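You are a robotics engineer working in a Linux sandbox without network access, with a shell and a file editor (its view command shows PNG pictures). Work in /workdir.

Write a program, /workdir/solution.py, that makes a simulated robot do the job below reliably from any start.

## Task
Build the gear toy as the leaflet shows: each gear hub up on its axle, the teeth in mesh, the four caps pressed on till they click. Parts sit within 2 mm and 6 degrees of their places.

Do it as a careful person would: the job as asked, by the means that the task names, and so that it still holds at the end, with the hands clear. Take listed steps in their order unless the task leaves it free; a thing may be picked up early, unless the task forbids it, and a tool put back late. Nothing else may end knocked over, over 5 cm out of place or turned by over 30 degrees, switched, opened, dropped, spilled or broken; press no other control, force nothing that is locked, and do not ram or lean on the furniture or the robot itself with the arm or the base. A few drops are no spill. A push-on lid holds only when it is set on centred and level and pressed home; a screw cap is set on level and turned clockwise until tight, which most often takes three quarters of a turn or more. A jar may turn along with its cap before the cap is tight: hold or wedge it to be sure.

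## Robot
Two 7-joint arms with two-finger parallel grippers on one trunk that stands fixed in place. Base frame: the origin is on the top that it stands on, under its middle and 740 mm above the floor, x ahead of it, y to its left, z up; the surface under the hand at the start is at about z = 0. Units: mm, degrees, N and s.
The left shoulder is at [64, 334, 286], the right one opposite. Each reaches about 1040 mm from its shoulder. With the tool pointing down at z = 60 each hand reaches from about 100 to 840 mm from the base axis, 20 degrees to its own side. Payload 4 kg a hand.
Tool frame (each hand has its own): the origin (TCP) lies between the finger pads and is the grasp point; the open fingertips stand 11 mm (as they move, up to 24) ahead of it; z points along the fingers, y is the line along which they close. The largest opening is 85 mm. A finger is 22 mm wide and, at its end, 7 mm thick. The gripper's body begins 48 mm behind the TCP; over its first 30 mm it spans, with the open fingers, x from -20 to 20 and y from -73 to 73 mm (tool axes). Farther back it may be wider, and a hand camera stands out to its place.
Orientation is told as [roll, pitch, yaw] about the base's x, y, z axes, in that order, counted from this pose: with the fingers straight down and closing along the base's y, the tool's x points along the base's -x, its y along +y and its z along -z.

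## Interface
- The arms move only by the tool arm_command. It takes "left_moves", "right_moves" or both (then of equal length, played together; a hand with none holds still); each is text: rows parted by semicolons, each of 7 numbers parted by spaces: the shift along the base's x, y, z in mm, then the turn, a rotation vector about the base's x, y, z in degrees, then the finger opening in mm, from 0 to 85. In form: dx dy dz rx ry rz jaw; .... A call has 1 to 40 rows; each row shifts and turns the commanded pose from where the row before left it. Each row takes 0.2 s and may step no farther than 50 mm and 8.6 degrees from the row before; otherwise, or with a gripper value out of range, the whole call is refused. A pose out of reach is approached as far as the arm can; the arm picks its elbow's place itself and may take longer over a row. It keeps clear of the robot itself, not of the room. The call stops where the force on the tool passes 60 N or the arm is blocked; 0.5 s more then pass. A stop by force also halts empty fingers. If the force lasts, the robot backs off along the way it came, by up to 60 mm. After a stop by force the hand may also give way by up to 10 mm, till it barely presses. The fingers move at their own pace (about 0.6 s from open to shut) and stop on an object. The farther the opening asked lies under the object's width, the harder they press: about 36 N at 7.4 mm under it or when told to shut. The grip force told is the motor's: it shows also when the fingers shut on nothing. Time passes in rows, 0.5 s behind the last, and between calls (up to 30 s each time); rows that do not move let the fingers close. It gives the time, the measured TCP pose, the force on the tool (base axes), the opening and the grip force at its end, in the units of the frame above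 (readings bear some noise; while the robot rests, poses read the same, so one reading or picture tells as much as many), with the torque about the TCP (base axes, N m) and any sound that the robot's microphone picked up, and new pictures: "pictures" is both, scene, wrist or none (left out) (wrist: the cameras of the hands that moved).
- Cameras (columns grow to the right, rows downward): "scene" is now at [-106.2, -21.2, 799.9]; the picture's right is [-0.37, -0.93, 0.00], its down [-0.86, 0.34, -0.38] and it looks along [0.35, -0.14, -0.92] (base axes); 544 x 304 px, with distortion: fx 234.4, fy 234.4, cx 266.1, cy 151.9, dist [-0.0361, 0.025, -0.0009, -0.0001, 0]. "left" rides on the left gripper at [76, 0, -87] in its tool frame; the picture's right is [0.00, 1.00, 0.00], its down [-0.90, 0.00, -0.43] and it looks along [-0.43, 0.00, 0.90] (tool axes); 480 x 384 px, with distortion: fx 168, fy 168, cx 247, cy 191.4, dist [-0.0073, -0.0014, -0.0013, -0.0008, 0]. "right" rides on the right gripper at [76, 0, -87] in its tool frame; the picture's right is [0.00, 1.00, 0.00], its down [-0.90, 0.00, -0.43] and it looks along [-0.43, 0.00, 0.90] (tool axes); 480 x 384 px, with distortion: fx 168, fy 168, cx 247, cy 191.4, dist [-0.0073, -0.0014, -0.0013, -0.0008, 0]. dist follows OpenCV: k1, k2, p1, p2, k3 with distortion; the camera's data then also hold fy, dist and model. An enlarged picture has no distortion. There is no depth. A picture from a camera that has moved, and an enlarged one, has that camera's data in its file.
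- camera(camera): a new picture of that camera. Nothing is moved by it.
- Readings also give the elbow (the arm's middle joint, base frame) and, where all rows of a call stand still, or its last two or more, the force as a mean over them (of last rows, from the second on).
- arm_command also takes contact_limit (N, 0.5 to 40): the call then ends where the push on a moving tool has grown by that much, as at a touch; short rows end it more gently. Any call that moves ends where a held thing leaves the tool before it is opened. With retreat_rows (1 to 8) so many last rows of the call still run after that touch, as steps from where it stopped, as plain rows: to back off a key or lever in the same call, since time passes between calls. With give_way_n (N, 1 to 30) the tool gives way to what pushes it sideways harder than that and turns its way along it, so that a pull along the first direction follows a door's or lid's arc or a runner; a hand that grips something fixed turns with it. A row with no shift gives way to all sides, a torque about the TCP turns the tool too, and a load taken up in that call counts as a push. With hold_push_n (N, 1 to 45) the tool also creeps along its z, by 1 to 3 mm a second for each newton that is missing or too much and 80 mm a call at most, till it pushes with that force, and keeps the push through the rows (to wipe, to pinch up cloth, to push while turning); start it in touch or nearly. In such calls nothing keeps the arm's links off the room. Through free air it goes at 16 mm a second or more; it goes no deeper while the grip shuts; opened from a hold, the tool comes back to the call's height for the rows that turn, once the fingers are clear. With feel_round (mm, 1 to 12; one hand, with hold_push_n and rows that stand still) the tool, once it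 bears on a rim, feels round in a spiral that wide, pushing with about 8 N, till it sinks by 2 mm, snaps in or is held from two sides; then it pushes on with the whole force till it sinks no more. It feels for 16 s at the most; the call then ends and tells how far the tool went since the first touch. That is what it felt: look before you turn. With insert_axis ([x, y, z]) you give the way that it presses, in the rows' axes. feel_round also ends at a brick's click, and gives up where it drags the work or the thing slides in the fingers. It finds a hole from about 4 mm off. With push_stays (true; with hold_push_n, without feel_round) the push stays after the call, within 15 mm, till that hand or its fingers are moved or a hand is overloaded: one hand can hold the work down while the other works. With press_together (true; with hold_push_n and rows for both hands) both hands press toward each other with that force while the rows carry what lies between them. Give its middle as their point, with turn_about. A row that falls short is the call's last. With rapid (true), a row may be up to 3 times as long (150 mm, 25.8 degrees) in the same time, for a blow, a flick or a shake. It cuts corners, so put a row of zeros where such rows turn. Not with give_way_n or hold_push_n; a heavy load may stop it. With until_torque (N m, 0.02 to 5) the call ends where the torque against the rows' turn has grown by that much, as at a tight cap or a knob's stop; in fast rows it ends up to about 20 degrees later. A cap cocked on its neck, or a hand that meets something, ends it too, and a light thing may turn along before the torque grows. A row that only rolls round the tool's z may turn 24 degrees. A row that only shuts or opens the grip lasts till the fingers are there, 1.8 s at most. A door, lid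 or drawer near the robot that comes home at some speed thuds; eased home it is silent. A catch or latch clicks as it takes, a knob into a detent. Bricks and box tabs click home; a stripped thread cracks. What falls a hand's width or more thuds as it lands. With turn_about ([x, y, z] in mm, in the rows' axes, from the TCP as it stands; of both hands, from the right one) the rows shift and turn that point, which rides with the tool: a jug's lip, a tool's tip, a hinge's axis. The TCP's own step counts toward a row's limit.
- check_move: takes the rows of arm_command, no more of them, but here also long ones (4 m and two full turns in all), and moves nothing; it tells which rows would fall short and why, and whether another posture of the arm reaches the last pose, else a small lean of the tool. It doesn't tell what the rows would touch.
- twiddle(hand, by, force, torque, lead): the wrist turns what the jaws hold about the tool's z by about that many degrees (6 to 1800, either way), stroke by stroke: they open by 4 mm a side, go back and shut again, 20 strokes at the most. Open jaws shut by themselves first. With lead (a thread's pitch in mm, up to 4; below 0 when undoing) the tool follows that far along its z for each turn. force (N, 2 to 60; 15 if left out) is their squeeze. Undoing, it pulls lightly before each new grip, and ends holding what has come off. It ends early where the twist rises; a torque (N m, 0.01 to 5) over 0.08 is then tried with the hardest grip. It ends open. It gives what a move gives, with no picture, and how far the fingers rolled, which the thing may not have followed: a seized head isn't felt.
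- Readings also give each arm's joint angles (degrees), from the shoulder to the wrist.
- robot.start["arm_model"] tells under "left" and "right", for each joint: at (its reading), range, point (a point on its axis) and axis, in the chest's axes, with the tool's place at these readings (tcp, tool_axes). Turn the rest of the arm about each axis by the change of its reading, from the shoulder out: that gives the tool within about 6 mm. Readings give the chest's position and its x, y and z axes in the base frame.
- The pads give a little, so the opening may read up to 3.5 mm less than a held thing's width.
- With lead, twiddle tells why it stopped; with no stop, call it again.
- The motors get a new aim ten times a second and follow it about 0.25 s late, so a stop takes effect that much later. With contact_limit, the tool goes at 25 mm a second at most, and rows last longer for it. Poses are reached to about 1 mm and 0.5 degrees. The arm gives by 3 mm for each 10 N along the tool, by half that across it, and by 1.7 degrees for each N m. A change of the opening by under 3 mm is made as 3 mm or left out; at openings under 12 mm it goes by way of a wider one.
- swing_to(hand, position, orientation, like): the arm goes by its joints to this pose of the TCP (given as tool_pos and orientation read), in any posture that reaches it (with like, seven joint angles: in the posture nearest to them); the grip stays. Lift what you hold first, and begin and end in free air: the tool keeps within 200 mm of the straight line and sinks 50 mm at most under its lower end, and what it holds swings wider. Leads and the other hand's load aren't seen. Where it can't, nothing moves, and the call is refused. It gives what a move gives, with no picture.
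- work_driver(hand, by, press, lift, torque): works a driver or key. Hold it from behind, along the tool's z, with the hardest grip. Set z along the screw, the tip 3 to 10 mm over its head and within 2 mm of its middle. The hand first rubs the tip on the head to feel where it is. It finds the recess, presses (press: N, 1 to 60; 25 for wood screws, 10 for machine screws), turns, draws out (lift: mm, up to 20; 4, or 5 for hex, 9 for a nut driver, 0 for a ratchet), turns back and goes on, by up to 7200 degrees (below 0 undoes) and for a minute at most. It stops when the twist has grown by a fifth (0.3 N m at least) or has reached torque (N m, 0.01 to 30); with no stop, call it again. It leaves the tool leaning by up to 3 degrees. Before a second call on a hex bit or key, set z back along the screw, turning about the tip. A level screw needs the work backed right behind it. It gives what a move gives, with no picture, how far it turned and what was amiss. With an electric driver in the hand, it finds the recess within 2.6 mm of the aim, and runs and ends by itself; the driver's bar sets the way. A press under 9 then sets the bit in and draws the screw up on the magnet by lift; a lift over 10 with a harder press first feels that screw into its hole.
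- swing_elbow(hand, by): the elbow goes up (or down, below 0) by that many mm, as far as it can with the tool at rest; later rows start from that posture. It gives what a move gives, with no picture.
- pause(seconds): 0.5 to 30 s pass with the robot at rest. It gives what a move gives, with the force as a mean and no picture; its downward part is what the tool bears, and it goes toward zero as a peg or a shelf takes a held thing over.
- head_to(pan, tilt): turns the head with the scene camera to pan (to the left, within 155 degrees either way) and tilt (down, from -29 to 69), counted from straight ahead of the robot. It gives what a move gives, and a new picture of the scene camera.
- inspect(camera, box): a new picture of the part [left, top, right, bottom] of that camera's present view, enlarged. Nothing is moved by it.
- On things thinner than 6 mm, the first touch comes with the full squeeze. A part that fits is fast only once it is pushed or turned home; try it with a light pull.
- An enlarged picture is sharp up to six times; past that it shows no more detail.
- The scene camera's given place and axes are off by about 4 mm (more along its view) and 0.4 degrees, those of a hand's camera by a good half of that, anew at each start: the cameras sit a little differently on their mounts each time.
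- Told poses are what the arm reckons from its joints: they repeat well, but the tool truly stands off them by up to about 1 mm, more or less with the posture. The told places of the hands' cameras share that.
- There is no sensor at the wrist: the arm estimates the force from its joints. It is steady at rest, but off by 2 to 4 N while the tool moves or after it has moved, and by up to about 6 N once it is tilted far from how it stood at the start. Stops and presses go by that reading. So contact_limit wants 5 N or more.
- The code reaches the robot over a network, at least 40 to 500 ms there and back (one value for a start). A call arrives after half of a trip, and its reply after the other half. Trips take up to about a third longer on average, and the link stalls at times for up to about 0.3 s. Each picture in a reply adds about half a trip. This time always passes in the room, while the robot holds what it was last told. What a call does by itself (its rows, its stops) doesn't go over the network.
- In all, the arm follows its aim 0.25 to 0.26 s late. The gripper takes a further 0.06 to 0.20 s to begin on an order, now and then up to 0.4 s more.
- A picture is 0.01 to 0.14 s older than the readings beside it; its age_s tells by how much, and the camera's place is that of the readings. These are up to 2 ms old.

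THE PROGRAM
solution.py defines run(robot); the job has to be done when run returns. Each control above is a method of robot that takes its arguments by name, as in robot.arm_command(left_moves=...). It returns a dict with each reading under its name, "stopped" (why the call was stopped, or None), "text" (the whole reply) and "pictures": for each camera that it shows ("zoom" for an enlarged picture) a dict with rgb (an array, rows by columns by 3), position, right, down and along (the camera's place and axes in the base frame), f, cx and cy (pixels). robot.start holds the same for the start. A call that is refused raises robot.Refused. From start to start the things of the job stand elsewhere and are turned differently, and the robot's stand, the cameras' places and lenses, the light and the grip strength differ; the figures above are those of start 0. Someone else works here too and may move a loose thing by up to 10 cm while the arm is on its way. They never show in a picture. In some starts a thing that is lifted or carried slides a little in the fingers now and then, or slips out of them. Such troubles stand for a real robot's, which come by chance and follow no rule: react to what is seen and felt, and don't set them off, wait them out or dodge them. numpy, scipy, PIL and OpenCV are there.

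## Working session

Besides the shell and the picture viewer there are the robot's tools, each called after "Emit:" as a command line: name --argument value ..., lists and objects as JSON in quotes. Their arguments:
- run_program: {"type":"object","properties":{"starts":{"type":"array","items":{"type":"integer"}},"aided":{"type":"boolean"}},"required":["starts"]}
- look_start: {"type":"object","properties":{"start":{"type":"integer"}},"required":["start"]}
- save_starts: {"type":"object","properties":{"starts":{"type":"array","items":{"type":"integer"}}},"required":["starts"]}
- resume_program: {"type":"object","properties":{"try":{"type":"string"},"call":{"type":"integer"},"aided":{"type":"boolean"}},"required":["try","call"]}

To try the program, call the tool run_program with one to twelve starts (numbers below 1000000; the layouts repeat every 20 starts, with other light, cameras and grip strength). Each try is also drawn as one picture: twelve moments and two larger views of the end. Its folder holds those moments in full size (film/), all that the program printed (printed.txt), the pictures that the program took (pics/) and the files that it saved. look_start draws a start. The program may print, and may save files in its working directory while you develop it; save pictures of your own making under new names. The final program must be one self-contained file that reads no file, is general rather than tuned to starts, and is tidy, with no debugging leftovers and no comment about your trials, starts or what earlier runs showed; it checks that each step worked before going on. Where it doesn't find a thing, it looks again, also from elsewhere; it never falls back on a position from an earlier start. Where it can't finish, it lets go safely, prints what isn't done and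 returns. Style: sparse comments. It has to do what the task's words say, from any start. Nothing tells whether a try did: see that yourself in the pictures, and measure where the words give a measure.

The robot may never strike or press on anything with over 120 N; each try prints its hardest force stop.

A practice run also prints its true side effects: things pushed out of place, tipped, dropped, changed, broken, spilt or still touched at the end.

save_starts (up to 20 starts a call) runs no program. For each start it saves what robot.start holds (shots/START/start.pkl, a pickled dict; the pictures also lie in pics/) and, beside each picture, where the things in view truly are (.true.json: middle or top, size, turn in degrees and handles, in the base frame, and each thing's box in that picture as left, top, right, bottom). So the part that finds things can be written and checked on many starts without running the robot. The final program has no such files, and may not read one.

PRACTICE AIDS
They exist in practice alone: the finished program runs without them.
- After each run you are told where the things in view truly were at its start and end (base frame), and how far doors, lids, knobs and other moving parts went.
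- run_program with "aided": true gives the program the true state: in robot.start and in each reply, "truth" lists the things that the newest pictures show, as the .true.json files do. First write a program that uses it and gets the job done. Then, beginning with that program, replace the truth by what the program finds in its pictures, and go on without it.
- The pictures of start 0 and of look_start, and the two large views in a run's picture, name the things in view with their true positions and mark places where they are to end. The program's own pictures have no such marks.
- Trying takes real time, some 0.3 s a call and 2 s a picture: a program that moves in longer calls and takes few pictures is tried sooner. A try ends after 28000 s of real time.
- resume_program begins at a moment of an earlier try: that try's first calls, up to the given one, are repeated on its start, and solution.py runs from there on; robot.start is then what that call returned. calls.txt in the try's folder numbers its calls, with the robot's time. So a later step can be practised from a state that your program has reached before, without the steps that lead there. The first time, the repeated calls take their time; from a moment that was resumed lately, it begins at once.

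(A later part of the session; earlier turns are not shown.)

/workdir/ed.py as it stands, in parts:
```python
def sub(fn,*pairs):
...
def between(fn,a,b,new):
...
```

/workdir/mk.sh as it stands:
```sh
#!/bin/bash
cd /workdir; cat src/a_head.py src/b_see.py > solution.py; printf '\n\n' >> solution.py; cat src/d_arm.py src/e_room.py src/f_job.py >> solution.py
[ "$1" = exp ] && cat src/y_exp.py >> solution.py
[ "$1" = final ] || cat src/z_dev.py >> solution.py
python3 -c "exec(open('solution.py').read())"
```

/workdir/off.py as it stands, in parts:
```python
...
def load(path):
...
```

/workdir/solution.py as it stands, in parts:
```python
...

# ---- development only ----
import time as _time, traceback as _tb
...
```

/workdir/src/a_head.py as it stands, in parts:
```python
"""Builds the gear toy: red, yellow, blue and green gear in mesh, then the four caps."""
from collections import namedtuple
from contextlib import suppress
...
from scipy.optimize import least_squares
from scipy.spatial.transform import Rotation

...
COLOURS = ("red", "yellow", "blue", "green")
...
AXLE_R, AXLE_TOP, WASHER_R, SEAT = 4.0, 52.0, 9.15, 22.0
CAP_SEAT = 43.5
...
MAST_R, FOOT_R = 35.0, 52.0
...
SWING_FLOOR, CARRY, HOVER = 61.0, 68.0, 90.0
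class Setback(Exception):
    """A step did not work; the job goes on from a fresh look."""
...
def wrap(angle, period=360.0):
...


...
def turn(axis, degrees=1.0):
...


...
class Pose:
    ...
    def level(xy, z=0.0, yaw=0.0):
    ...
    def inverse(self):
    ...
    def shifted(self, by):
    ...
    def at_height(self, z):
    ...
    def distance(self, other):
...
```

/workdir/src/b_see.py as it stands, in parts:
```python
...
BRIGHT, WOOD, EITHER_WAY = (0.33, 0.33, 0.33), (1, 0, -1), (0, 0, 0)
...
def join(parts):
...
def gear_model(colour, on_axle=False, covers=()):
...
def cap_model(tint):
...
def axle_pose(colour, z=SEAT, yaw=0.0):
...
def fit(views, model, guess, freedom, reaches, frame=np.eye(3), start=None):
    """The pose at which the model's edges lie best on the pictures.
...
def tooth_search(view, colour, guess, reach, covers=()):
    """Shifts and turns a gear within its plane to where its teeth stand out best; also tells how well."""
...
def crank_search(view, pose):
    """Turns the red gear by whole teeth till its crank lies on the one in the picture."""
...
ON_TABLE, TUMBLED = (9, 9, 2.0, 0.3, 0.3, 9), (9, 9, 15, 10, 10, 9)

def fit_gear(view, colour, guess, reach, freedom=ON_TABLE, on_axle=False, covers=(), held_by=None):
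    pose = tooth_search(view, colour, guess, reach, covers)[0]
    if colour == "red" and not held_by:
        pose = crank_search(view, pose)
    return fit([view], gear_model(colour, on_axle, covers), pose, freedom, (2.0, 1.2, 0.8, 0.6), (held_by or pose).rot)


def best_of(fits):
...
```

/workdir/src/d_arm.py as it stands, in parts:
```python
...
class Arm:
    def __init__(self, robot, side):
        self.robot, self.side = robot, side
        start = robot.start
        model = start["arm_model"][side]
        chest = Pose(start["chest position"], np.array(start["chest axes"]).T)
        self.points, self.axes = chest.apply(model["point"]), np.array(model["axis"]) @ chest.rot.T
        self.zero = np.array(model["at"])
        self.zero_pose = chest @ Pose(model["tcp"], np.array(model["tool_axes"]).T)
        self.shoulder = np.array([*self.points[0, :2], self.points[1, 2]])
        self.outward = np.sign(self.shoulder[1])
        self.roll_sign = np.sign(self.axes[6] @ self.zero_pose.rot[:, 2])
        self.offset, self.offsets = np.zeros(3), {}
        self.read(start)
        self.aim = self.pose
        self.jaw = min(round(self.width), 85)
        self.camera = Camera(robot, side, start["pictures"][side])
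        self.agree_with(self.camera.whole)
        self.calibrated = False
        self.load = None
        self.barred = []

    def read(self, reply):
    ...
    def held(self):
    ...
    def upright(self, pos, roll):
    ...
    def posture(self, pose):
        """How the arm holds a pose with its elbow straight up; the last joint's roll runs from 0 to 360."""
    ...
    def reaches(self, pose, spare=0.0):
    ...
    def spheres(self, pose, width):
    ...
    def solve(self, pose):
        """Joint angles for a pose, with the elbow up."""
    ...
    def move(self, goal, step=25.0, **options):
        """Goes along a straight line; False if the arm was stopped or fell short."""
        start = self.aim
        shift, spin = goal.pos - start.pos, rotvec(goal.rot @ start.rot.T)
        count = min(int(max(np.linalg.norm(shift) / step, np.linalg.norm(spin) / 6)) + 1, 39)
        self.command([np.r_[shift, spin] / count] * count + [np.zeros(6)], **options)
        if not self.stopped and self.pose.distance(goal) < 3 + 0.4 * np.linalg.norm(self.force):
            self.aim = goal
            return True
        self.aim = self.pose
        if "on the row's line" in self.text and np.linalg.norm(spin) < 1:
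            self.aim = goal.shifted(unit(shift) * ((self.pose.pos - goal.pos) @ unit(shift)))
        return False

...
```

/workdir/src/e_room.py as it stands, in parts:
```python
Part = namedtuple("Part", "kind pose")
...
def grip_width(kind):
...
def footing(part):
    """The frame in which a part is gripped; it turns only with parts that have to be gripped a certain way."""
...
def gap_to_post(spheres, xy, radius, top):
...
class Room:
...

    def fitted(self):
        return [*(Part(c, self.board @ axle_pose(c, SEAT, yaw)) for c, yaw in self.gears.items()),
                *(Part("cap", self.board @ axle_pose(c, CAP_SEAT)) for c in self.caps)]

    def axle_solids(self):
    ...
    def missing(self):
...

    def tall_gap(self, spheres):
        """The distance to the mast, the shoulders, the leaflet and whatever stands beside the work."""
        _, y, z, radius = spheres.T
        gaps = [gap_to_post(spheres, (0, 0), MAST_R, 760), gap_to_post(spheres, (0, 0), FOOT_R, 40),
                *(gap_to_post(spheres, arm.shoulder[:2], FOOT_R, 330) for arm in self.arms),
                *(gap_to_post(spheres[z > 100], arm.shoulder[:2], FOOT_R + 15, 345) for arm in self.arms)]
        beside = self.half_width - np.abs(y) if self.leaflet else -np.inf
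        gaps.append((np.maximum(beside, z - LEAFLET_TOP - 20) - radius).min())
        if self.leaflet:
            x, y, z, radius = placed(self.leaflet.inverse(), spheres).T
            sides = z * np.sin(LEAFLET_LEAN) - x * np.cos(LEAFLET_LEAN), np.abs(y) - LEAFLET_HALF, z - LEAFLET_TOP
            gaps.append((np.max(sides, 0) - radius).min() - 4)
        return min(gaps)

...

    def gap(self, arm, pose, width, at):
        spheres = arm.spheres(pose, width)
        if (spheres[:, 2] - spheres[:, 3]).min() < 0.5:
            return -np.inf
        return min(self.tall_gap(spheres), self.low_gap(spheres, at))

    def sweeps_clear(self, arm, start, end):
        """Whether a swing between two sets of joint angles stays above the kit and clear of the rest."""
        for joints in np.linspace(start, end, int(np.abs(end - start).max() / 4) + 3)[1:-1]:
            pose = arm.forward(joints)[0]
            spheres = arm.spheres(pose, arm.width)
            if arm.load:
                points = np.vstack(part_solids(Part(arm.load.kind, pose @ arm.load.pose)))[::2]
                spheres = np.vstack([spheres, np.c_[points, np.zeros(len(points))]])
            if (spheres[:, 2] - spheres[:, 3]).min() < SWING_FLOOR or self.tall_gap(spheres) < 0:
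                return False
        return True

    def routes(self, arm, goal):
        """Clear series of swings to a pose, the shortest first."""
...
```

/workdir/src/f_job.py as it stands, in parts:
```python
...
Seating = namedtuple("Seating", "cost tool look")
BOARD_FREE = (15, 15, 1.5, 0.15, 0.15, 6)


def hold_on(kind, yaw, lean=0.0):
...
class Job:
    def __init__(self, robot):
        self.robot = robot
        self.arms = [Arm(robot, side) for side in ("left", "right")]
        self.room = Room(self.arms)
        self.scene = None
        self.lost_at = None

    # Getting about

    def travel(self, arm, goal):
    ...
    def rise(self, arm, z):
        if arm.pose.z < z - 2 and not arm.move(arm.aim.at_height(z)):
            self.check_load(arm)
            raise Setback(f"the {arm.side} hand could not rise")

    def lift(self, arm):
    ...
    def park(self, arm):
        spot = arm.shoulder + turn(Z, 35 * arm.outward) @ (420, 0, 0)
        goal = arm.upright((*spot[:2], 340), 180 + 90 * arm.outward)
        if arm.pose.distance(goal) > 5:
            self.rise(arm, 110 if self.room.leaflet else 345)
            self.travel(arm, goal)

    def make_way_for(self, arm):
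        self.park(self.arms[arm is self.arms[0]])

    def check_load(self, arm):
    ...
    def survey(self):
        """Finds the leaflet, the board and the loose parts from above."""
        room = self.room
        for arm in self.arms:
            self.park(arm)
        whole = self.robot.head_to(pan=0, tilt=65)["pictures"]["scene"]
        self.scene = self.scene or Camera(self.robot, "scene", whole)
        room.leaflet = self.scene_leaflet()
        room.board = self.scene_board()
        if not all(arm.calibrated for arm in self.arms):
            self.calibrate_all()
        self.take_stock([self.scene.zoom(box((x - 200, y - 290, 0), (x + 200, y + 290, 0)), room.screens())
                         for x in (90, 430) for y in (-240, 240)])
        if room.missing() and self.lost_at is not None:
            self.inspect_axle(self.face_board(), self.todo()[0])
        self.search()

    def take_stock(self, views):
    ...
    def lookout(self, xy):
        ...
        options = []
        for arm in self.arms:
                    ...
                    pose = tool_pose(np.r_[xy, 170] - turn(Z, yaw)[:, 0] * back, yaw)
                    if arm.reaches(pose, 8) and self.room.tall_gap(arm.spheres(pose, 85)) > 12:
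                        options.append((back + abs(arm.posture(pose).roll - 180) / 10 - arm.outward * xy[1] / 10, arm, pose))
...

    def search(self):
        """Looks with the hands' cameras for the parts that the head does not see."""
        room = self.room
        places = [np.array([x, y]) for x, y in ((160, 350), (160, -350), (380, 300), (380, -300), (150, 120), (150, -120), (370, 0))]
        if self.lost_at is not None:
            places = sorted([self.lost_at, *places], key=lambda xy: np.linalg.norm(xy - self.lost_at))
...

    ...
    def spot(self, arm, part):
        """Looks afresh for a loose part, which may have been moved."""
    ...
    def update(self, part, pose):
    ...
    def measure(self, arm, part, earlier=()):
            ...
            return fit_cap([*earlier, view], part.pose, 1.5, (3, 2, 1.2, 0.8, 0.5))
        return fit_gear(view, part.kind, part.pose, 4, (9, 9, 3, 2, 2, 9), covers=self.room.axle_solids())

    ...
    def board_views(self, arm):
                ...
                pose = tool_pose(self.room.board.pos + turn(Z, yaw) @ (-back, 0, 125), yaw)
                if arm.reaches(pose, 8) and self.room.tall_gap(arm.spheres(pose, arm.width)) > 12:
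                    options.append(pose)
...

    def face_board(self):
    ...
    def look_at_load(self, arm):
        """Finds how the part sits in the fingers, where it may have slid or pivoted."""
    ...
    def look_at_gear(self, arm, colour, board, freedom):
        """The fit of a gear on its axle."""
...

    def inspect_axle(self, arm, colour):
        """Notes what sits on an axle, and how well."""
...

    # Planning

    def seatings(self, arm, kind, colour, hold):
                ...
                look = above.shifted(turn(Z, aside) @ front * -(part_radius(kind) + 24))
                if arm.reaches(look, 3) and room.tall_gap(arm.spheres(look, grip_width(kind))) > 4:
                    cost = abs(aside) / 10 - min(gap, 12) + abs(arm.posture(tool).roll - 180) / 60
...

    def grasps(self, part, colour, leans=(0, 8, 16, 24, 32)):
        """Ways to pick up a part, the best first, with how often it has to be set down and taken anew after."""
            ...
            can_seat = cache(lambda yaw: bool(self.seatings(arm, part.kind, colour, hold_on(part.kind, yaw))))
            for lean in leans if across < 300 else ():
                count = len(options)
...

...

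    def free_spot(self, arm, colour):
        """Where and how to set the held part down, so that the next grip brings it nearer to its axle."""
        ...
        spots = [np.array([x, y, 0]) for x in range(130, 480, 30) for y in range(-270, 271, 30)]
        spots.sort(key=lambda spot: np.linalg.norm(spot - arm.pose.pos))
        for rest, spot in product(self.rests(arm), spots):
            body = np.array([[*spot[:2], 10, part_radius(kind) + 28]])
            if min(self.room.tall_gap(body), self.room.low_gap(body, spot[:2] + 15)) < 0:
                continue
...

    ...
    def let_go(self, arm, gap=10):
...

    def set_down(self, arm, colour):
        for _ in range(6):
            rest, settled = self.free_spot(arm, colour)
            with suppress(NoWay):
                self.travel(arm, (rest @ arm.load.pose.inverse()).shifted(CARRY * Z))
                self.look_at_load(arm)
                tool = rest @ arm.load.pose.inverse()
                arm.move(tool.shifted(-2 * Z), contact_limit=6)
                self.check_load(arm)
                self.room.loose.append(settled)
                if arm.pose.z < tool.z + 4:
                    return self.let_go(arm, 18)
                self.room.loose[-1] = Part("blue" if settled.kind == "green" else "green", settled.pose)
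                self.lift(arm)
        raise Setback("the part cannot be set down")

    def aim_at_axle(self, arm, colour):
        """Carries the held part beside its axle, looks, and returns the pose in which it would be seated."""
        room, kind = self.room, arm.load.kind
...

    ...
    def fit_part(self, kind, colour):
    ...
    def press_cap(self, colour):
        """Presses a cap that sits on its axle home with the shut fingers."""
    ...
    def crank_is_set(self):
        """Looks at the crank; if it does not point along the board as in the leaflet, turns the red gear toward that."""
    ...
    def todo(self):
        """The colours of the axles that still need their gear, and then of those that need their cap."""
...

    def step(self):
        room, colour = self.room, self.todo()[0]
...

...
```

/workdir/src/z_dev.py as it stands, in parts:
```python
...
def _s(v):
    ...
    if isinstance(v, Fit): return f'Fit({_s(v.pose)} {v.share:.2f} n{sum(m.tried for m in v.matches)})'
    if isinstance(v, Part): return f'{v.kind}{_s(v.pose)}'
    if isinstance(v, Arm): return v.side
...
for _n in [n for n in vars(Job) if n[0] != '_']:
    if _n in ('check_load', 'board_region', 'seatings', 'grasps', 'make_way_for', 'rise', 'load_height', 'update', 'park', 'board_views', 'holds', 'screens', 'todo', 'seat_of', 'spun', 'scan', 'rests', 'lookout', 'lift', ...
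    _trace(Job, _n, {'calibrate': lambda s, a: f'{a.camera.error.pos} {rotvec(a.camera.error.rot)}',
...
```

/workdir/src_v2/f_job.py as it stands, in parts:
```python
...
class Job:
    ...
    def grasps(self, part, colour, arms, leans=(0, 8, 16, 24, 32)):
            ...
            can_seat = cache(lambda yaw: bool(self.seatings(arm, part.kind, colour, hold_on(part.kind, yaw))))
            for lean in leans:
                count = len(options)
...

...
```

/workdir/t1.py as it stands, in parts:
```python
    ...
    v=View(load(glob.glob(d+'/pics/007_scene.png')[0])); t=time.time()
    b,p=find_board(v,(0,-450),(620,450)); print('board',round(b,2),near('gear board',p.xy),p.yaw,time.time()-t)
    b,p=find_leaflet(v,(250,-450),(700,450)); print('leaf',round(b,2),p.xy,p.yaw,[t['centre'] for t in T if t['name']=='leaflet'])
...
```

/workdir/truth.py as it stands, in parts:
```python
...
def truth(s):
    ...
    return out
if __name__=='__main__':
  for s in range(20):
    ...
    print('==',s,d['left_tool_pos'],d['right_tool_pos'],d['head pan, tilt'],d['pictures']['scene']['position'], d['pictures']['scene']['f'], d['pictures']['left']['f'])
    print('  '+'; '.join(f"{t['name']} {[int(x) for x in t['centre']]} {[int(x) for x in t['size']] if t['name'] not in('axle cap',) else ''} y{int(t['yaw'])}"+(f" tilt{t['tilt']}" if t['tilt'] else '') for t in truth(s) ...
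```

View /workdir/runs/017_start5/film.png

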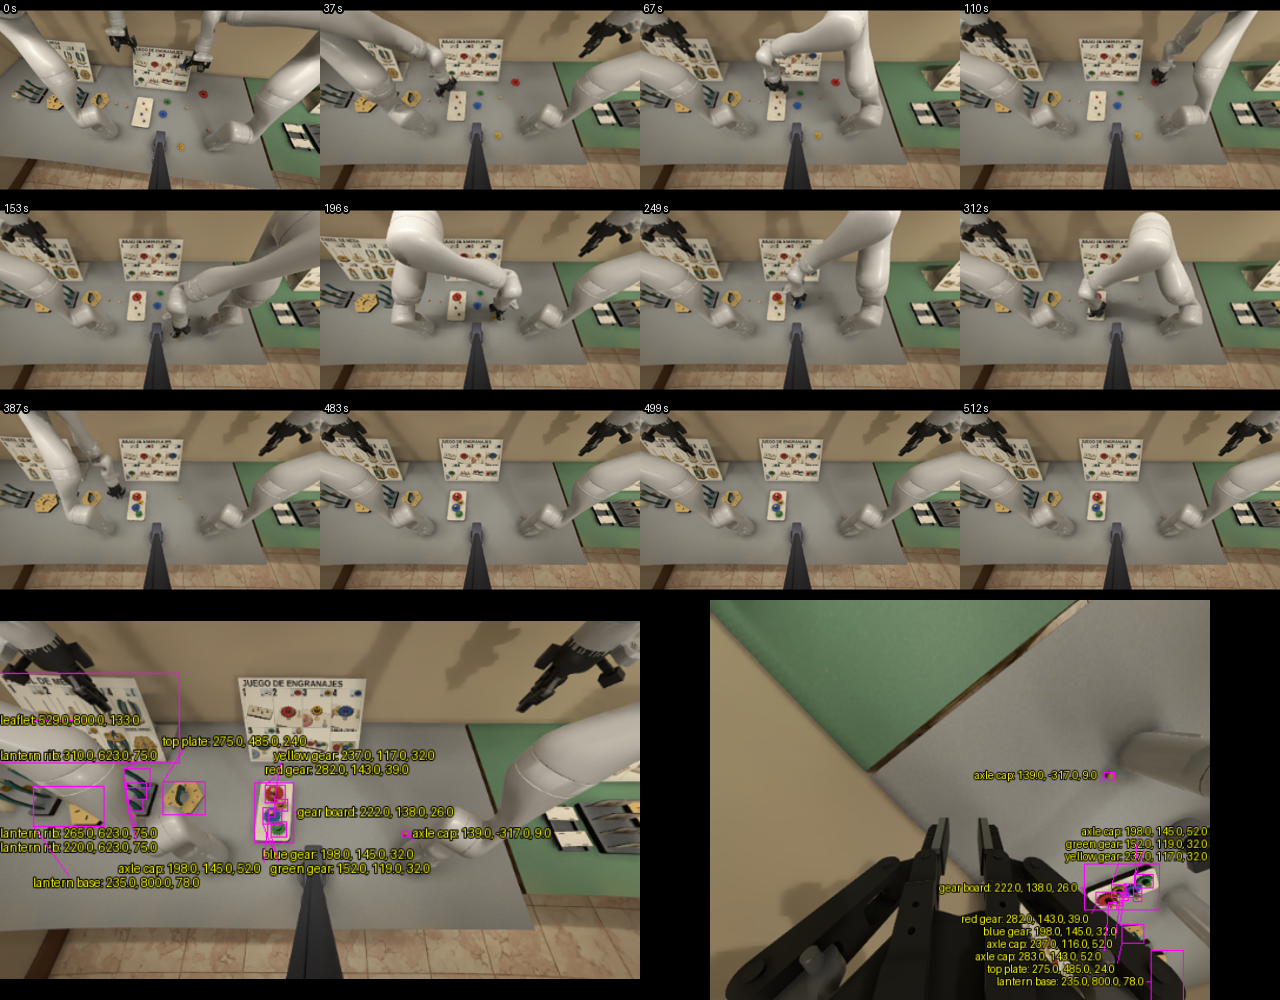

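```bash
cd /workdir && cat ed.py && cp -r src src_v3 && python3 - <<'E'
exec(open('ed.py').read())
sub('src/d_arm.py',
("""        self.calibrated = False
        self.load = None
""","""        spot = self.shoulder + turn(Z, 35 * self.outward) @ (420, 0, 0)
        self.parked = self.upright((*spot[:2], 340), 180 + 90 * self.outward)
        self.upper_arm = np.linspace(self.shoulder, self.posture(self.parked).elbow, 12)
        self.calibrated = False
        self.load = None
"""),
("""        if not self.stopped and self.pose.distance(goal) < 3 + 0.4 * np.linalg.norm(self.force):
""","""        sprung = np.linalg.norm(self.force) > 6
        if not self.stopped and self.pose.distance(goal) < (18 if sprung else 4):
"""))
sub('src/e_room.py',
('''    def tall_gap(self, spheres):
        """The distance to the mast, the shoulders, the leaflet and whatever stands beside the work."""
        _, y, z, radius = spheres.T
        gaps = [gap_to_post(spheres, (0, 0), MAST_R, 760), gap_to_post(spheres, (0, 0), FOOT_R, 40),
                *(gap_to_post(spheres, arm.shoulder[:2], FOOT_R, 330) for arm in self.arms),
                *(gap_to_post(spheres[z > 100], arm.shoulder[:2], FOOT_R + 15, 345) for arm in self.arms)]
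''','''    def tall_gap(self, arm, spheres):
        """The distance to the mast, the shoulders, the parked arm, the leaflet and whatever stands beside the work."""
        _, y, z, radius = spheres.T
        gaps = [gap_to_post(spheres, (0, 0), MAST_R, 760), gap_to_post(spheres, (0, 0), FOOT_R, 40),
                (cdist(self.other(arm).upper_arm, spheres[:, :3]) - radius).min() - FOOT_R - 10]
        for shoulder in (each.shoulder[:2] for each in self.arms):
            gaps += [gap_to_post(spheres, shoulder, FOOT_R, 330), gap_to_post(spheres[z > 100], shoulder, FOOT_R + 15, 345)]
'''),
("""    def fitted(self):""","""    def other(self, arm):
        return self.arms[arm is self.arms[0]]

    def fitted(self):"""),
("""    def gap(self, arm, pose, width, at):""","""    def has_room(self, arm, pose, width, spare):
        \"\"\"Whether an arm reaches a pose above the kit with something to spare.\"\"\"
        return arm.reaches(pose, 0.7 * spare) and self.tall_gap(arm, arm.spheres(pose, width)) > spare

    def gap(self, arm, pose, width, at):"""),
("min(self.tall_gap(spheres), self.low_gap","min(self.tall_gap(arm, spheres), self.low_gap"),
("or self.tall_gap(spheres) < 0","or self.tall_gap(arm, spheres) < 0"))
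sub('src/a_head.py',("from scipy.spatial.transform","from scipy.spatial.distance import cdist\nfrom scipy.spatial.transform"))
sub('src/b_see.py',
("""def fit_gear(view, colour, guess, reach, freedom=ON_TABLE, on_axle=False, covers=(), held_by=None):
    pose = tooth_search(view, colour, guess, reach, covers)[0]
    if colour == "red" and not held_by:
        pose = crank_search(view, pose)
    return fit([view], gear_model(colour, on_axle, covers), pose, freedom, (2.0, 1.2, 0.8, 0.6), (held_by or pose).rot)
""","""def fit_gear(view, colour, guess, reach, freedom=ON_TABLE, on_axle=False, covers=(), held_by=None, known=False):
    \"\"\"Finds a gear near a guess; of a known or held gear, the guess has the crank right.\"\"\"
    pose = tooth_search(view, colour, guess, reach, covers)[0]
    if colour == "red" and not (known or held_by):
        pose = crank_search(view, pose)
    return fit([view], gear_model(colour, on_axle, covers), pose, freedom, (2.0, 1.2, 0.8, 0.6), (held_by or pose).rot)
"""))
sub('src/f_job.py',
("""        if arm.pose.z < z - 2 and not arm.move(arm.aim.at_height(z)):
            self.check_load(arm)
            raise Setback(f"the {arm.side} hand could not rise")
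""","""        for _ in range(2):
            if arm.pose.z > z - 2 or arm.move(arm.aim.at_height(z)):
                return
            self.check_load(arm)
        raise Setback(f"the {arm.side} hand could not rise")
"""),
("""        spot = arm.shoulder + turn(Z, 35 * arm.outward) @ (420, 0, 0)
        goal = arm.upright((*spot[:2], 340), 180 + 90 * arm.outward)
        if arm.pose.distance(goal) > 5:
            self.rise(arm, 110 if self.room.leaflet else 345)
            self.travel(arm, goal)
""","""        if arm.pose.distance(arm.parked) > 5:
            self.rise(arm, 110 if self.room.leaflet else 345)
            self.travel(arm, arm.parked)
"""),
("self.park(self.arms[arm is self.arms[0]])","self.park(self.room.other(arm))"),
("if arm.reaches(pose, 8) and self.room.tall_gap(arm.spheres(pose, 85)) > 12:","if self.room.has_room(arm, pose, 85, 12):"),
("if arm.reaches(pose, 8) and self.room.tall_gap(arm.spheres(pose, arm.width)) > 12:","if self.room.has_room(arm, pose, arm.width, 12):"),
("if arm.reaches(look, 3) and room.tall_gap(arm.spheres(look, grip_width(kind))) > 4:","if room.has_room(arm, look, grip_width(kind), 4):"),
("min(self.room.tall_gap(body),","min(self.room.tall_gap(arm, body),"),
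("(9, 9, 3, 2, 2, 9), covers=self.room.axle_solids())","(9, 9, 3, 2, 2, 9), covers=self.room.axle_solids(), known=True)"),
("for lean in leans if across < 300 else ():","for lean in leans:"),
)
E
./mk.sh && cat > cover.py <<'E'
import pickle,sys,time,numpy as np
from truth import truth
g={}; exec(open('solution.py').read().split('# ---- development only')[0],g); globals().update(g)
class R:
    def __init__(s,n): s.start=pickle.load(open(f'shots/{n}/start.pkl','rb'))
def setup(n):
    job=Job(R(n)); room=job.room
    for t in truth(n):
        c=t['centre']
        if t['name']=='gear board': room.board=Pose.level(c,0,t['yaw'])
        elif t['name']=='leaflet' and abs(c[1])<300: room.leaflet=Pose.level((c[0]-97,c[1]),0,t['yaw']+90)
        elif t['name']=='axle cap': room.loose.append(Part('cap',Pose.level(c)))
        elif t['name'].endswith(' gear'): room.loose.append(Part(t['name'].split()[0],Pose.level(c,0,t['yaw'])))
    room.half_width=max([470,*(abs(p.pose.pos[1])+85 for p in room.loose)])
    for a in job.arms: a.pose=a.aim=a.parked; a.joints=a.solve(a.parked)
    return job
def lean(gr): return round(180-gr.hold.tilt)
if __name__=='__main__':
  for n in range(20):
    job=setup(n); out=[]; t=time.time()
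    for p in sorted(job.room.loose,key=lambda p:(COLOURS+('cap',)).index(p.kind)):
        gr=job.grasps(p,p.kind if p.kind!='cap' else 'blue')
        if gr:
            a=gr[0].arm; base=footing(p); r=next(job.room.routes(a,(base@gr[0].hold).shifted(HOVER*Z)),None)
        out.append(f"{p.kind[:3]}:"+(f"{a.side[0]}{lean(gr[0])}{'*'*gr[0].regrips}{'' if r else ' NOROUTE'}" if gr else f'NONE{p.pose.xy}'))
    print(n,len(job.room.loose),' '.join(out),round(time.time()-t,1))
E
python3 cover.py
```

```text
def sub(fn,*pairs):
    s=open(fn).read()
    for a,b in pairs:
        assert s.count(a)==1,(fn,s.count(a),a)
        s=s.replace(a,b)
    open(fn,'w').write(s)
def between(fn,a,b,new):
    s=open(fn).read(); assert s.count(a)==1,(s.count(a),a); i=s.index(a); j=s.index(b,i+1) if b else len(s)
    open(fn,'w').write(s[:i]+new+s[j:])
0 8 red:r0 yel:r8* blu:l0 gre:r0 cap:r0 cap:r0 cap:l8* cap:l0 1.9
1 8 red:r0 yel:l0 blu:r0 gre:l0 cap:l0 cap:r0 cap:l0 cap:r0 2.0
2 8 red:l0 yel:r0 blu:r0 gre:l0 cap:l0 cap:l0 cap:r0 cap:r0 2.1
3 8 red:r0 yel:l0 blu:l0 gre:r0 cap:r0 cap:r0 cap:r0 cap:r0 1.8
4 8 red:r0 yel:l0 blu:r0 gre:l0 cap:r0 cap:l0 cap:r0 cap:r0 2.0
5 8 red:r0 yel:r16* NOROUTE blu:r0 gre:r0 cap:l16* cap:r0 cap:r0 cap:l24* 3.4
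6 8 red:r0 yel:r0 blu:l0 gre:l0 cap:l0 cap:l0 cap:r8* cap:r0 2.2
7 8 red:r0 yel:r0 blu:r0 gre:l0 cap:l0 cap:r0 cap:l0 cap:r0 1.8
8 8 red:r0 yel:r0 blu:r0 gre:l0 cap:r16* cap:l0 cap:r0 cap:l0 2.0
9 8 red:r0 yel:r0 blu:l0 gre:l0 cap:l0 cap:l0 cap:r0 cap:l0 2.0
10 8 red:l0 yel:l0 blu:r0 gre:r0 cap:l0 cap:l0 cap:r0 cap:r0 1.9
11 8 red:r0 yel:r0 blu:l8* gre:r0 cap:l0 cap:l0 cap:l0 cap:r0 1.7
12 8 red:l0 yel:r0 blu:l16* gre:l0 cap:l0 cap:r8* cap:r0 cap:l0 2.2
13 7 red:r0 yel:l0 blu:l0 gre:r0 cap:l0 cap:l0 cap:l0 1.5
14 8 red:l8* yel:r0 blu:l0 gre:r0 cap:l0 cap:l24* cap:l0 cap:r0 1.8
15 8 red:r0 yel:r0 blu:r0 gre:r0 cap:r0 cap:l0 cap:l0 cap:l24* 2.2
16 8 red:r0 yel:l8* blu:r8* gre:r0 cap:r0 cap:l0 cap:r0 cap:l0 1.8
17 8 red:r0 yel:r0 blu:l0 gre:l0 cap:l0 cap:l0 cap:r0 cap:r0 2.0
18 8 red:r0 yel:l0 blu:l0 gre:r0 cap:l0 cap:r0 cap:l0 cap:l0 1.9
19 8 red:r0 yel:r0 blu:r0 gre:l0 cap:l0 cap:r0 cap:l0 cap:l0 1.5
```

```bash
cd /workdir && cat > cover2.py <<'E'
from cover import *
from multiprocessing import Pool
def cell(a):
    x,y=a
    job=J; job.room.loose=[p:=Part('cap',Pose.level((x,y)))]
    job.room.half_width=max(470,abs(y)+85)
    for arm in job.arms: arm.barred=[]
    for k in range(6):
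        gr=job.grasps(p,'blue')
        if not gr: return ' . '
        a=gr[0].arm; goal=(footing(p)@gr[0].hold).shifted(HOVER*Z)
        if next(job.room.routes(a,goal),None): return f"{a.side[0]}{lean(gr[0])//8}{k or ' '}"
        a.barred.append(goal)
    return ' ? '
J=setup(1); J.room.board=Pose.level((900,900)); J.room.leaflet=Pose.level((540,0))
J.seatings=lambda *a:[1]
ys=range(40,-561,-30)
print('    '+''.join(f'{abs(y):3d} ' for y in ys))
with Pool(4) as P:
  for x in range(540,-61,-30): print(f'{x:3d} '+' '.join(P.map(cell,[(x,y) for y in ys])))
E
nproc; time python3 cover2.py; python3 - <<'E'
from truth import truth
import numpy as np
P=np.array([t['centre'][:2] for n in range(20) for t in truth(n) if t['name']=='axle cap' or t['name'].endswith(' gear')])
print(P.min(0),P.max(0)); print(sorted(np.round(np.hypot(P[:,0]-64,abs(P[:,1])-334)))[:8], sorted(np.round(np.hypot(*P.T)))[:5])
E
```

```text
2
     40  10  20  50  80 110 140 170 200 230 260 290 320 350 380 410 440 470 500 530 560 
540  .   .   .   .   .   .   .   .   .  r0  r0  r0  r0  r0  r0  r0  r0  r0  r0  r0  r0 
510 l0  l0  r0  r0  r0  r0  r0  r0  r0  r0  r0  r0  r0  r0  r0  r0  r0  r0  r0  r0  r0 
480 l0  l0  r0  r0  r0  r0  r0  r0  r0  r0  r0  r0  r0  r0  r0  r0  r0  r0  r0  r0  r0 
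450 l0  l0  r0  r0  r0  r0  r0  r0  r0  r0  r0  r0  r0  r0  r0  r0  r0  r0  r0  r0  r0 
420 l0  l0  r0  r0  r0  r0  r0  r0  r0  r0  r0  r0  r0  r0  r0  r0  r0  r0  r0  r0  r0 
390 l0  l0  r0  r0  r0  r0  r0  r0  r0  r0  r0  r0  r0  r0  r0  r0  r0  r0  r0  r0  r0 
360 l0  l0  r0  r0  r0  r0  r0  r0  r0  r0  r0  r0  r0  r0  r0  r0  r0  r0  r0  r0  r0 
330 l0  l0  r0  r0  r0  r0  r0  r0  r0  r0  r0  r0  r0  r0  r0  r0  r0  r0  r0  r0  r0 
300 l0  l0  r0  r0  r0  r0  r0  r0  r0  r0  r0  l0  l0  r1  r1  r0  r0  r0  r0  r0  r0 
270 l0  l0  r0  r0  r0  r0  r0  r0  l0  l0  l0  l0  l0  r1  r1  r1  r1  r0  r0  r0  r0 
240 l0  l0  r0  r0  r0  r0  r0  l0  l0  l0  l0  l0  l0  r2  r2  r2  r1  r1  r1  r0  r0 
210 l0  l0  r0  r0  r0  r0  l0  l0  l0  l0  l0  l0  l0  l0  l1  r2  r2  r1  r1  r0  r0 
180 l0  l0  r0  r0  r0  r0  l0  l0  l0  l0  l0  l0  l1  l1  l1  r3  r3  r2  r1  r1  r0 
150 l0  l0  r0  r0  r0  l0  l0  l0  l0  l0  l1  l2  l2  l2  r4  r4  r3  r3  r2  r1  r1 
120 l0  l0  r0  r0  r0  l0  l0  l0  l0  l0  l2  l3   .   .   .  r4  r4  r4  r3  r2  r1 
 90 l0  l0  r0  r0  r0  l0  l1  l1  l1  l1  l3   .   .   .   .   .   .  r4  r4  r2  r1 
 60 l1   .   .  r1  r1  r1  l1  l1  l1  l2   .   .   .   .   .   .   .   .   .  r42 r12
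 30  .   .   .   .  r0  r1  r2  l2  l2  r41  .   .   .   .   .   .   .   .   .   .   ? 
  0  .   .   .   .  l3   ?  r21 r31 l32 r42  .   .   .   .   .   .   .   .   .   ?   ? 
-30  .   .   .   .   ?   ?   ?   ?   ?   ?   ?   .  r41 r4  r4  r4  r41 r41 r43 r33  ? 
-60  ?   .   .   ?   ?   ?   ?   ?   ?   ?   ?  r44 r43 r3  r3  r3  r3  r31 r32 r14 r03
[  14. -468.] [551. 443.]
[np.float64(77.0), np.float64(78.0), np.float64(88.0), np.float64(106.0), np.float64(109.0), np.float64(119.0), np.float64(124.0), np.float64(133.0)] [np.float64(111.0), np.float64(123.0), np.float64(128.0), np.float64(134.0), np.float64(137.0)]
real	3m23.174s
user	6m26.148s
sys	0m0.204s
```

```bash
cd /workdir && cat summ.py && python3 - <<'E'
exec(open('ed.py').read())
F='src/f_job.py'
sub(F,
("""        self.scene = None
        self.lost_at = None
""","""        self.scene = None
        self.lost_at = None
        self.pressed = set()
        self.surveys = 0
"""),
("""        if room.missing() and self.lost_at is not None:
            self.inspect_axle(self.face_board(), self.todo()[0])
        self.search()
""","""        if self.surveys and self.todo():
            self.inspect_axle(self.face_board(), self.todo()[0])
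        self.search()
        self.surveys += 1
"""),
("""        places = [np.array([x, y]) for x, y in ((160, 350), (160, -350), (380, 300), (380, -300), (150, 120), (150, -120), (370, 0))]
""","""        places = SEARCH_PLACES + turn(Z, 137 * self.surveys)[:2, 0] * 50 * (self.surveys > 0)
"""),
("BOARD_FREE = (15, 15, 1.5, 0.15, 0.15, 6)\n","""BOARD_FREE = (15, 15, 1.5, 0.15, 0.15, 6)
SEARCH_PLACES = np.array([(160, 350), (160, -350), (380, 300), (380, -300), (150, 120), (150, -120), (370, 0)])
"""),
("def free_spot(self, arm, colour):","def free_spot(self, arm, colour, taken):"),
("""        spots.sort(key=lambda spot: np.linalg.norm(spot - arm.pose.pos))
""","""        spots = [spot for spot in spots if all(np.linalg.norm(spot[:2] - xy) > 70 for xy in taken)]
        spots.sort(key=lambda spot: np.linalg.norm(spot - arm.pose.pos))
"""))
between(F,"    def inspect_axle(","    # Planning",'''    def look_at_cap(self, gear):
        """The fit of a cap on the axle of a gear, in the picture of that gear."""
        seat, views = gear.pose.shifted((CAP_SEAT - SEAT) * Z), [gear.matches[0].view]
        upward = (0.2, 0.2, 3, 0.1, 0.1, 0.1)
        return best_of(fit(views, cap_model(EITHER_WAY), seat.shifted(z * Z), upward, (2, 1.2, 0.8)) for z in (0, 3))

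    def inspect_axle(self, arm, colour):
        """Notes what sits on an axle, and how well."""
        room = self.room
        gear = self.look_at_gear(arm, colour, room.board, (2, 2, 4, 1, 1, 9))
        if gear.share < 0.6 or np.linalg.norm(gear.pose.xy - (room.board @ axle_pose(colour)).xy) > 3.5:
            return
        if gear.pose.z < SEAT + 3 and gear.pose.tilt < 3:
            room.gears[colour] = wrap(gear.pose.yaw - room.board.yaw)
        elif colour not in room.gears:
            room.loose.append(Part(colour, gear.pose))
        if len(room.gears) == 4 and colour not in room.home:
            cap = self.look_at_cap(gear)
            room.caps.discard(colour)
            if cap.share > 0.7:
                room.caps.add(colour)
                if cap.pose.z - gear.pose.z < CAP_SEAT - SEAT + 1.2 and colour in self.pressed:
                    room.home.add(colour)

''')
between(F,"    def set_down(","    def aim_at_axle(",'''    def set_down(self, arm, colour):
        taken = []
        for _ in range(6):
            rest, settled = self.free_spot(arm, colour, taken)
            with suppress(NoWay):
                self.travel(arm, (rest @ arm.load.pose.inverse()).shifted(CARRY * Z))
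                self.look_at_load(arm)
                tool = rest @ arm.load.pose.inverse()
                arm.move(tool.shifted(-2 * Z), contact_limit=6)
                self.check_load(arm)
                if arm.pose.z < tool.z + 4:
                    self.room.loose.append(settled)
                    return self.let_go(arm, 18)
                taken.append(rest.xy)
                self.lift(arm)
        raise Setback("the part cannot be set down")

''')
between(F,"    def step(self):",None,'''    def progress(self):
        return len(self.room.gears) + len(self.room.caps) + len(self.room.home)

    def step(self):
        room, colour, before = self.room, self.todo()[0], self.progress()
        if colour not in room.gears:
            self.fit_part(colour, colour)
        elif colour not in room.caps:
            self.fit_part("cap", colour)
        else:
            self.press_cap(colour)
        if self.progress() <= before:
            raise Setback(f"the part on the {colour} gear's axle is not seen seated")

    def empty_hand(self, arm):
        """Sets down what a hand still holds; a gear that sits on its axle stays there."""
        self.check_load(arm)
        if arm.load and arm.load.kind in self.room.gears:
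            self.let_go(arm)
        elif arm.load:
            self.lift(arm)
            self.set_down(arm, self.todo()[0])

    def attempt(self):
        for arm in self.arms:
            self.empty_hand(arm)
        self.survey()
        while self.todo():
            self.step()
        if not any(self.crank_is_set() for _ in range(4)):
            raise Setback("the crank does not point as in the leaflet")

    def withdraw(self, arm):
        with suppress(*self.mishaps):
            self.empty_hand(arm)
        with suppress(*self.mishaps):
            if arm.load:
                arm.move(arm.aim.shifted(-arm.held().pose.z * Z), contact_limit=6)
                self.let_go(arm)
            self.park(arm)

    def build(self):
        attempts, done = Counter(), False
        while not done and attempts[self.progress()] < 7:
            attempts[self.progress()] += 1
            try:
                self.attempt()
                done = True
            except self.mishaps as mishap:
                print("Setback:", mishap)
        for arm in sorted(self.arms, key=lambda arm: arm.pose.z):
            self.withdraw(arm)
        undone = [f"the {c} gear" for c in COLOURS if c not in self.room.gears]
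        undone += [f"the {c} gear's cap" for c in COLOURS if c not in self.room.home]
        print("The toy is built." if done else "Not done: " + (", ".join(undone) or "turning the crank into place"))


def run(robot):
    Job(robot).build()
''')
sub(F,("        self.robot = robot\n        self.arms","        self.robot = robot\n        self.mishaps = Setback, robot.Refused\n        self.arms"))
sub('src/a_head.py',("from collections import namedtuple","from collections import Counter, namedtuple"))
sub('src/z_dev.py',("'clear_hands')","'empty_hand', 'progress', 'attempt', 'withdraw')"),
("""                     'pick':""","""                     'inspect_axle': lambda s, a, c: f'STATE {c in s.room.gears:d}{c in s.room.caps:d}{c in s.room.home:d}',
                     'pick':"""),
("    if isinstance(v, Part)","    if isinstance(v, Seating): return 'Seating'\n    if isinstance(v, Part)"))
E
./mk.sh
```

```text
import sys,re
for run in sys.argv[1:]:
    print('==',run); out=''
    for l in open(run+'/trace.txt'):
        s=l.strip()
        if m:=re.match(r'(#\d+) > fit_part (\w+) (\w+)',s): out+=f'\n {m[1]} {m[2][:3]}:'
        elif m:=re.search(r'look_at_load (\w)\w+ = Fit\(\[\S+ \S+ (\S+) y(\S+) r\[(.*?)\]\] (\S+) n\d+\) \w+\[(\S+ \S+ \S+)',s): out+=f' {m[1].upper()}({m[5]} z{float(m[2]):.1f} y{float(m[3]):.0f})' if float(m[2])<50 else f' {m[1].upper()}({m[5]} {m[6]})'
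        elif m:=re.search(r'lower .*= (\S+) F',s): out+=f' {float(m[1]):.1f}'
        elif 'snap' in s: out+=' SNAP'
        elif m:=re.search(r'> (crank_is_set|press_cap|search|close_on)',s): out+={'crank_is_set':'\n CRANK','press_cap':' PRESS','search':' S','close_on':' c'}[m[1]]
        elif m:=re.search(r'identify.*= Fit\(\[\S+ \S+ (\S+) y\S+ r(.*?)\] (\S+) n',s): out+=f' id{m[3]}' if float(m[1])<4 else f' id({m[3]} z{m[1]} {m[2]})'
        elif '> set_down' in s: out+=' DOWN'
        elif 'left the tool' in s: out+=' SLIP'
        elif 'thud' in s: out+=' THUD'
        elif m:=re.search(r'inspect_axle.*= \(Fit\(\[\S+ \S+ (\S+) y(\S+) r.*?\]\] (\S+) n\d+\),(?:Fit\(\[\S+ \S+ (\S+) .*?\]\] (\S+))?',s): out+=f' => z{float(m[1]):.1f} y{float(m[2]):.0f} {m[3]}'+(f' cap {m[4]} {m[5]}' if m[4] else '')
        elif s.startswith('!') and not out.endswith(s): out+=' '+s
    print(out[1:])
```

```bash
cd /workdir && python3 - <<'E'
exec(open('ed.py').read())
s=open('summ.py').read()
i=s.index("        elif m:=re.search(r'inspect_axle"); j=s.index("        elif s.startswith('!')")
s=s[:i]+r'''        elif m:=re.search(r'look_at_gear.*\(2,2,4,1,1,9\) = Fit\(\[\S+ \S+ (\S+) y(\S+) r.*?\]\] (\S+)',s): out+=f' => z{float(m[1]):.1f} y{float(m[2]):.0f} {m[3]}'
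        elif m:=re.search(r'look_at_cap.* = Fit\(\[\S+ \S+ (\S+) .*?\]\] (\S+)',s): out+=f' cap {m[1]} {m[2]}'
        elif 'REFUSED' in s: out+=' REF'
'''+s[j:]
open('summ.py','w').write(s)
E
```

```text
(no output)
```

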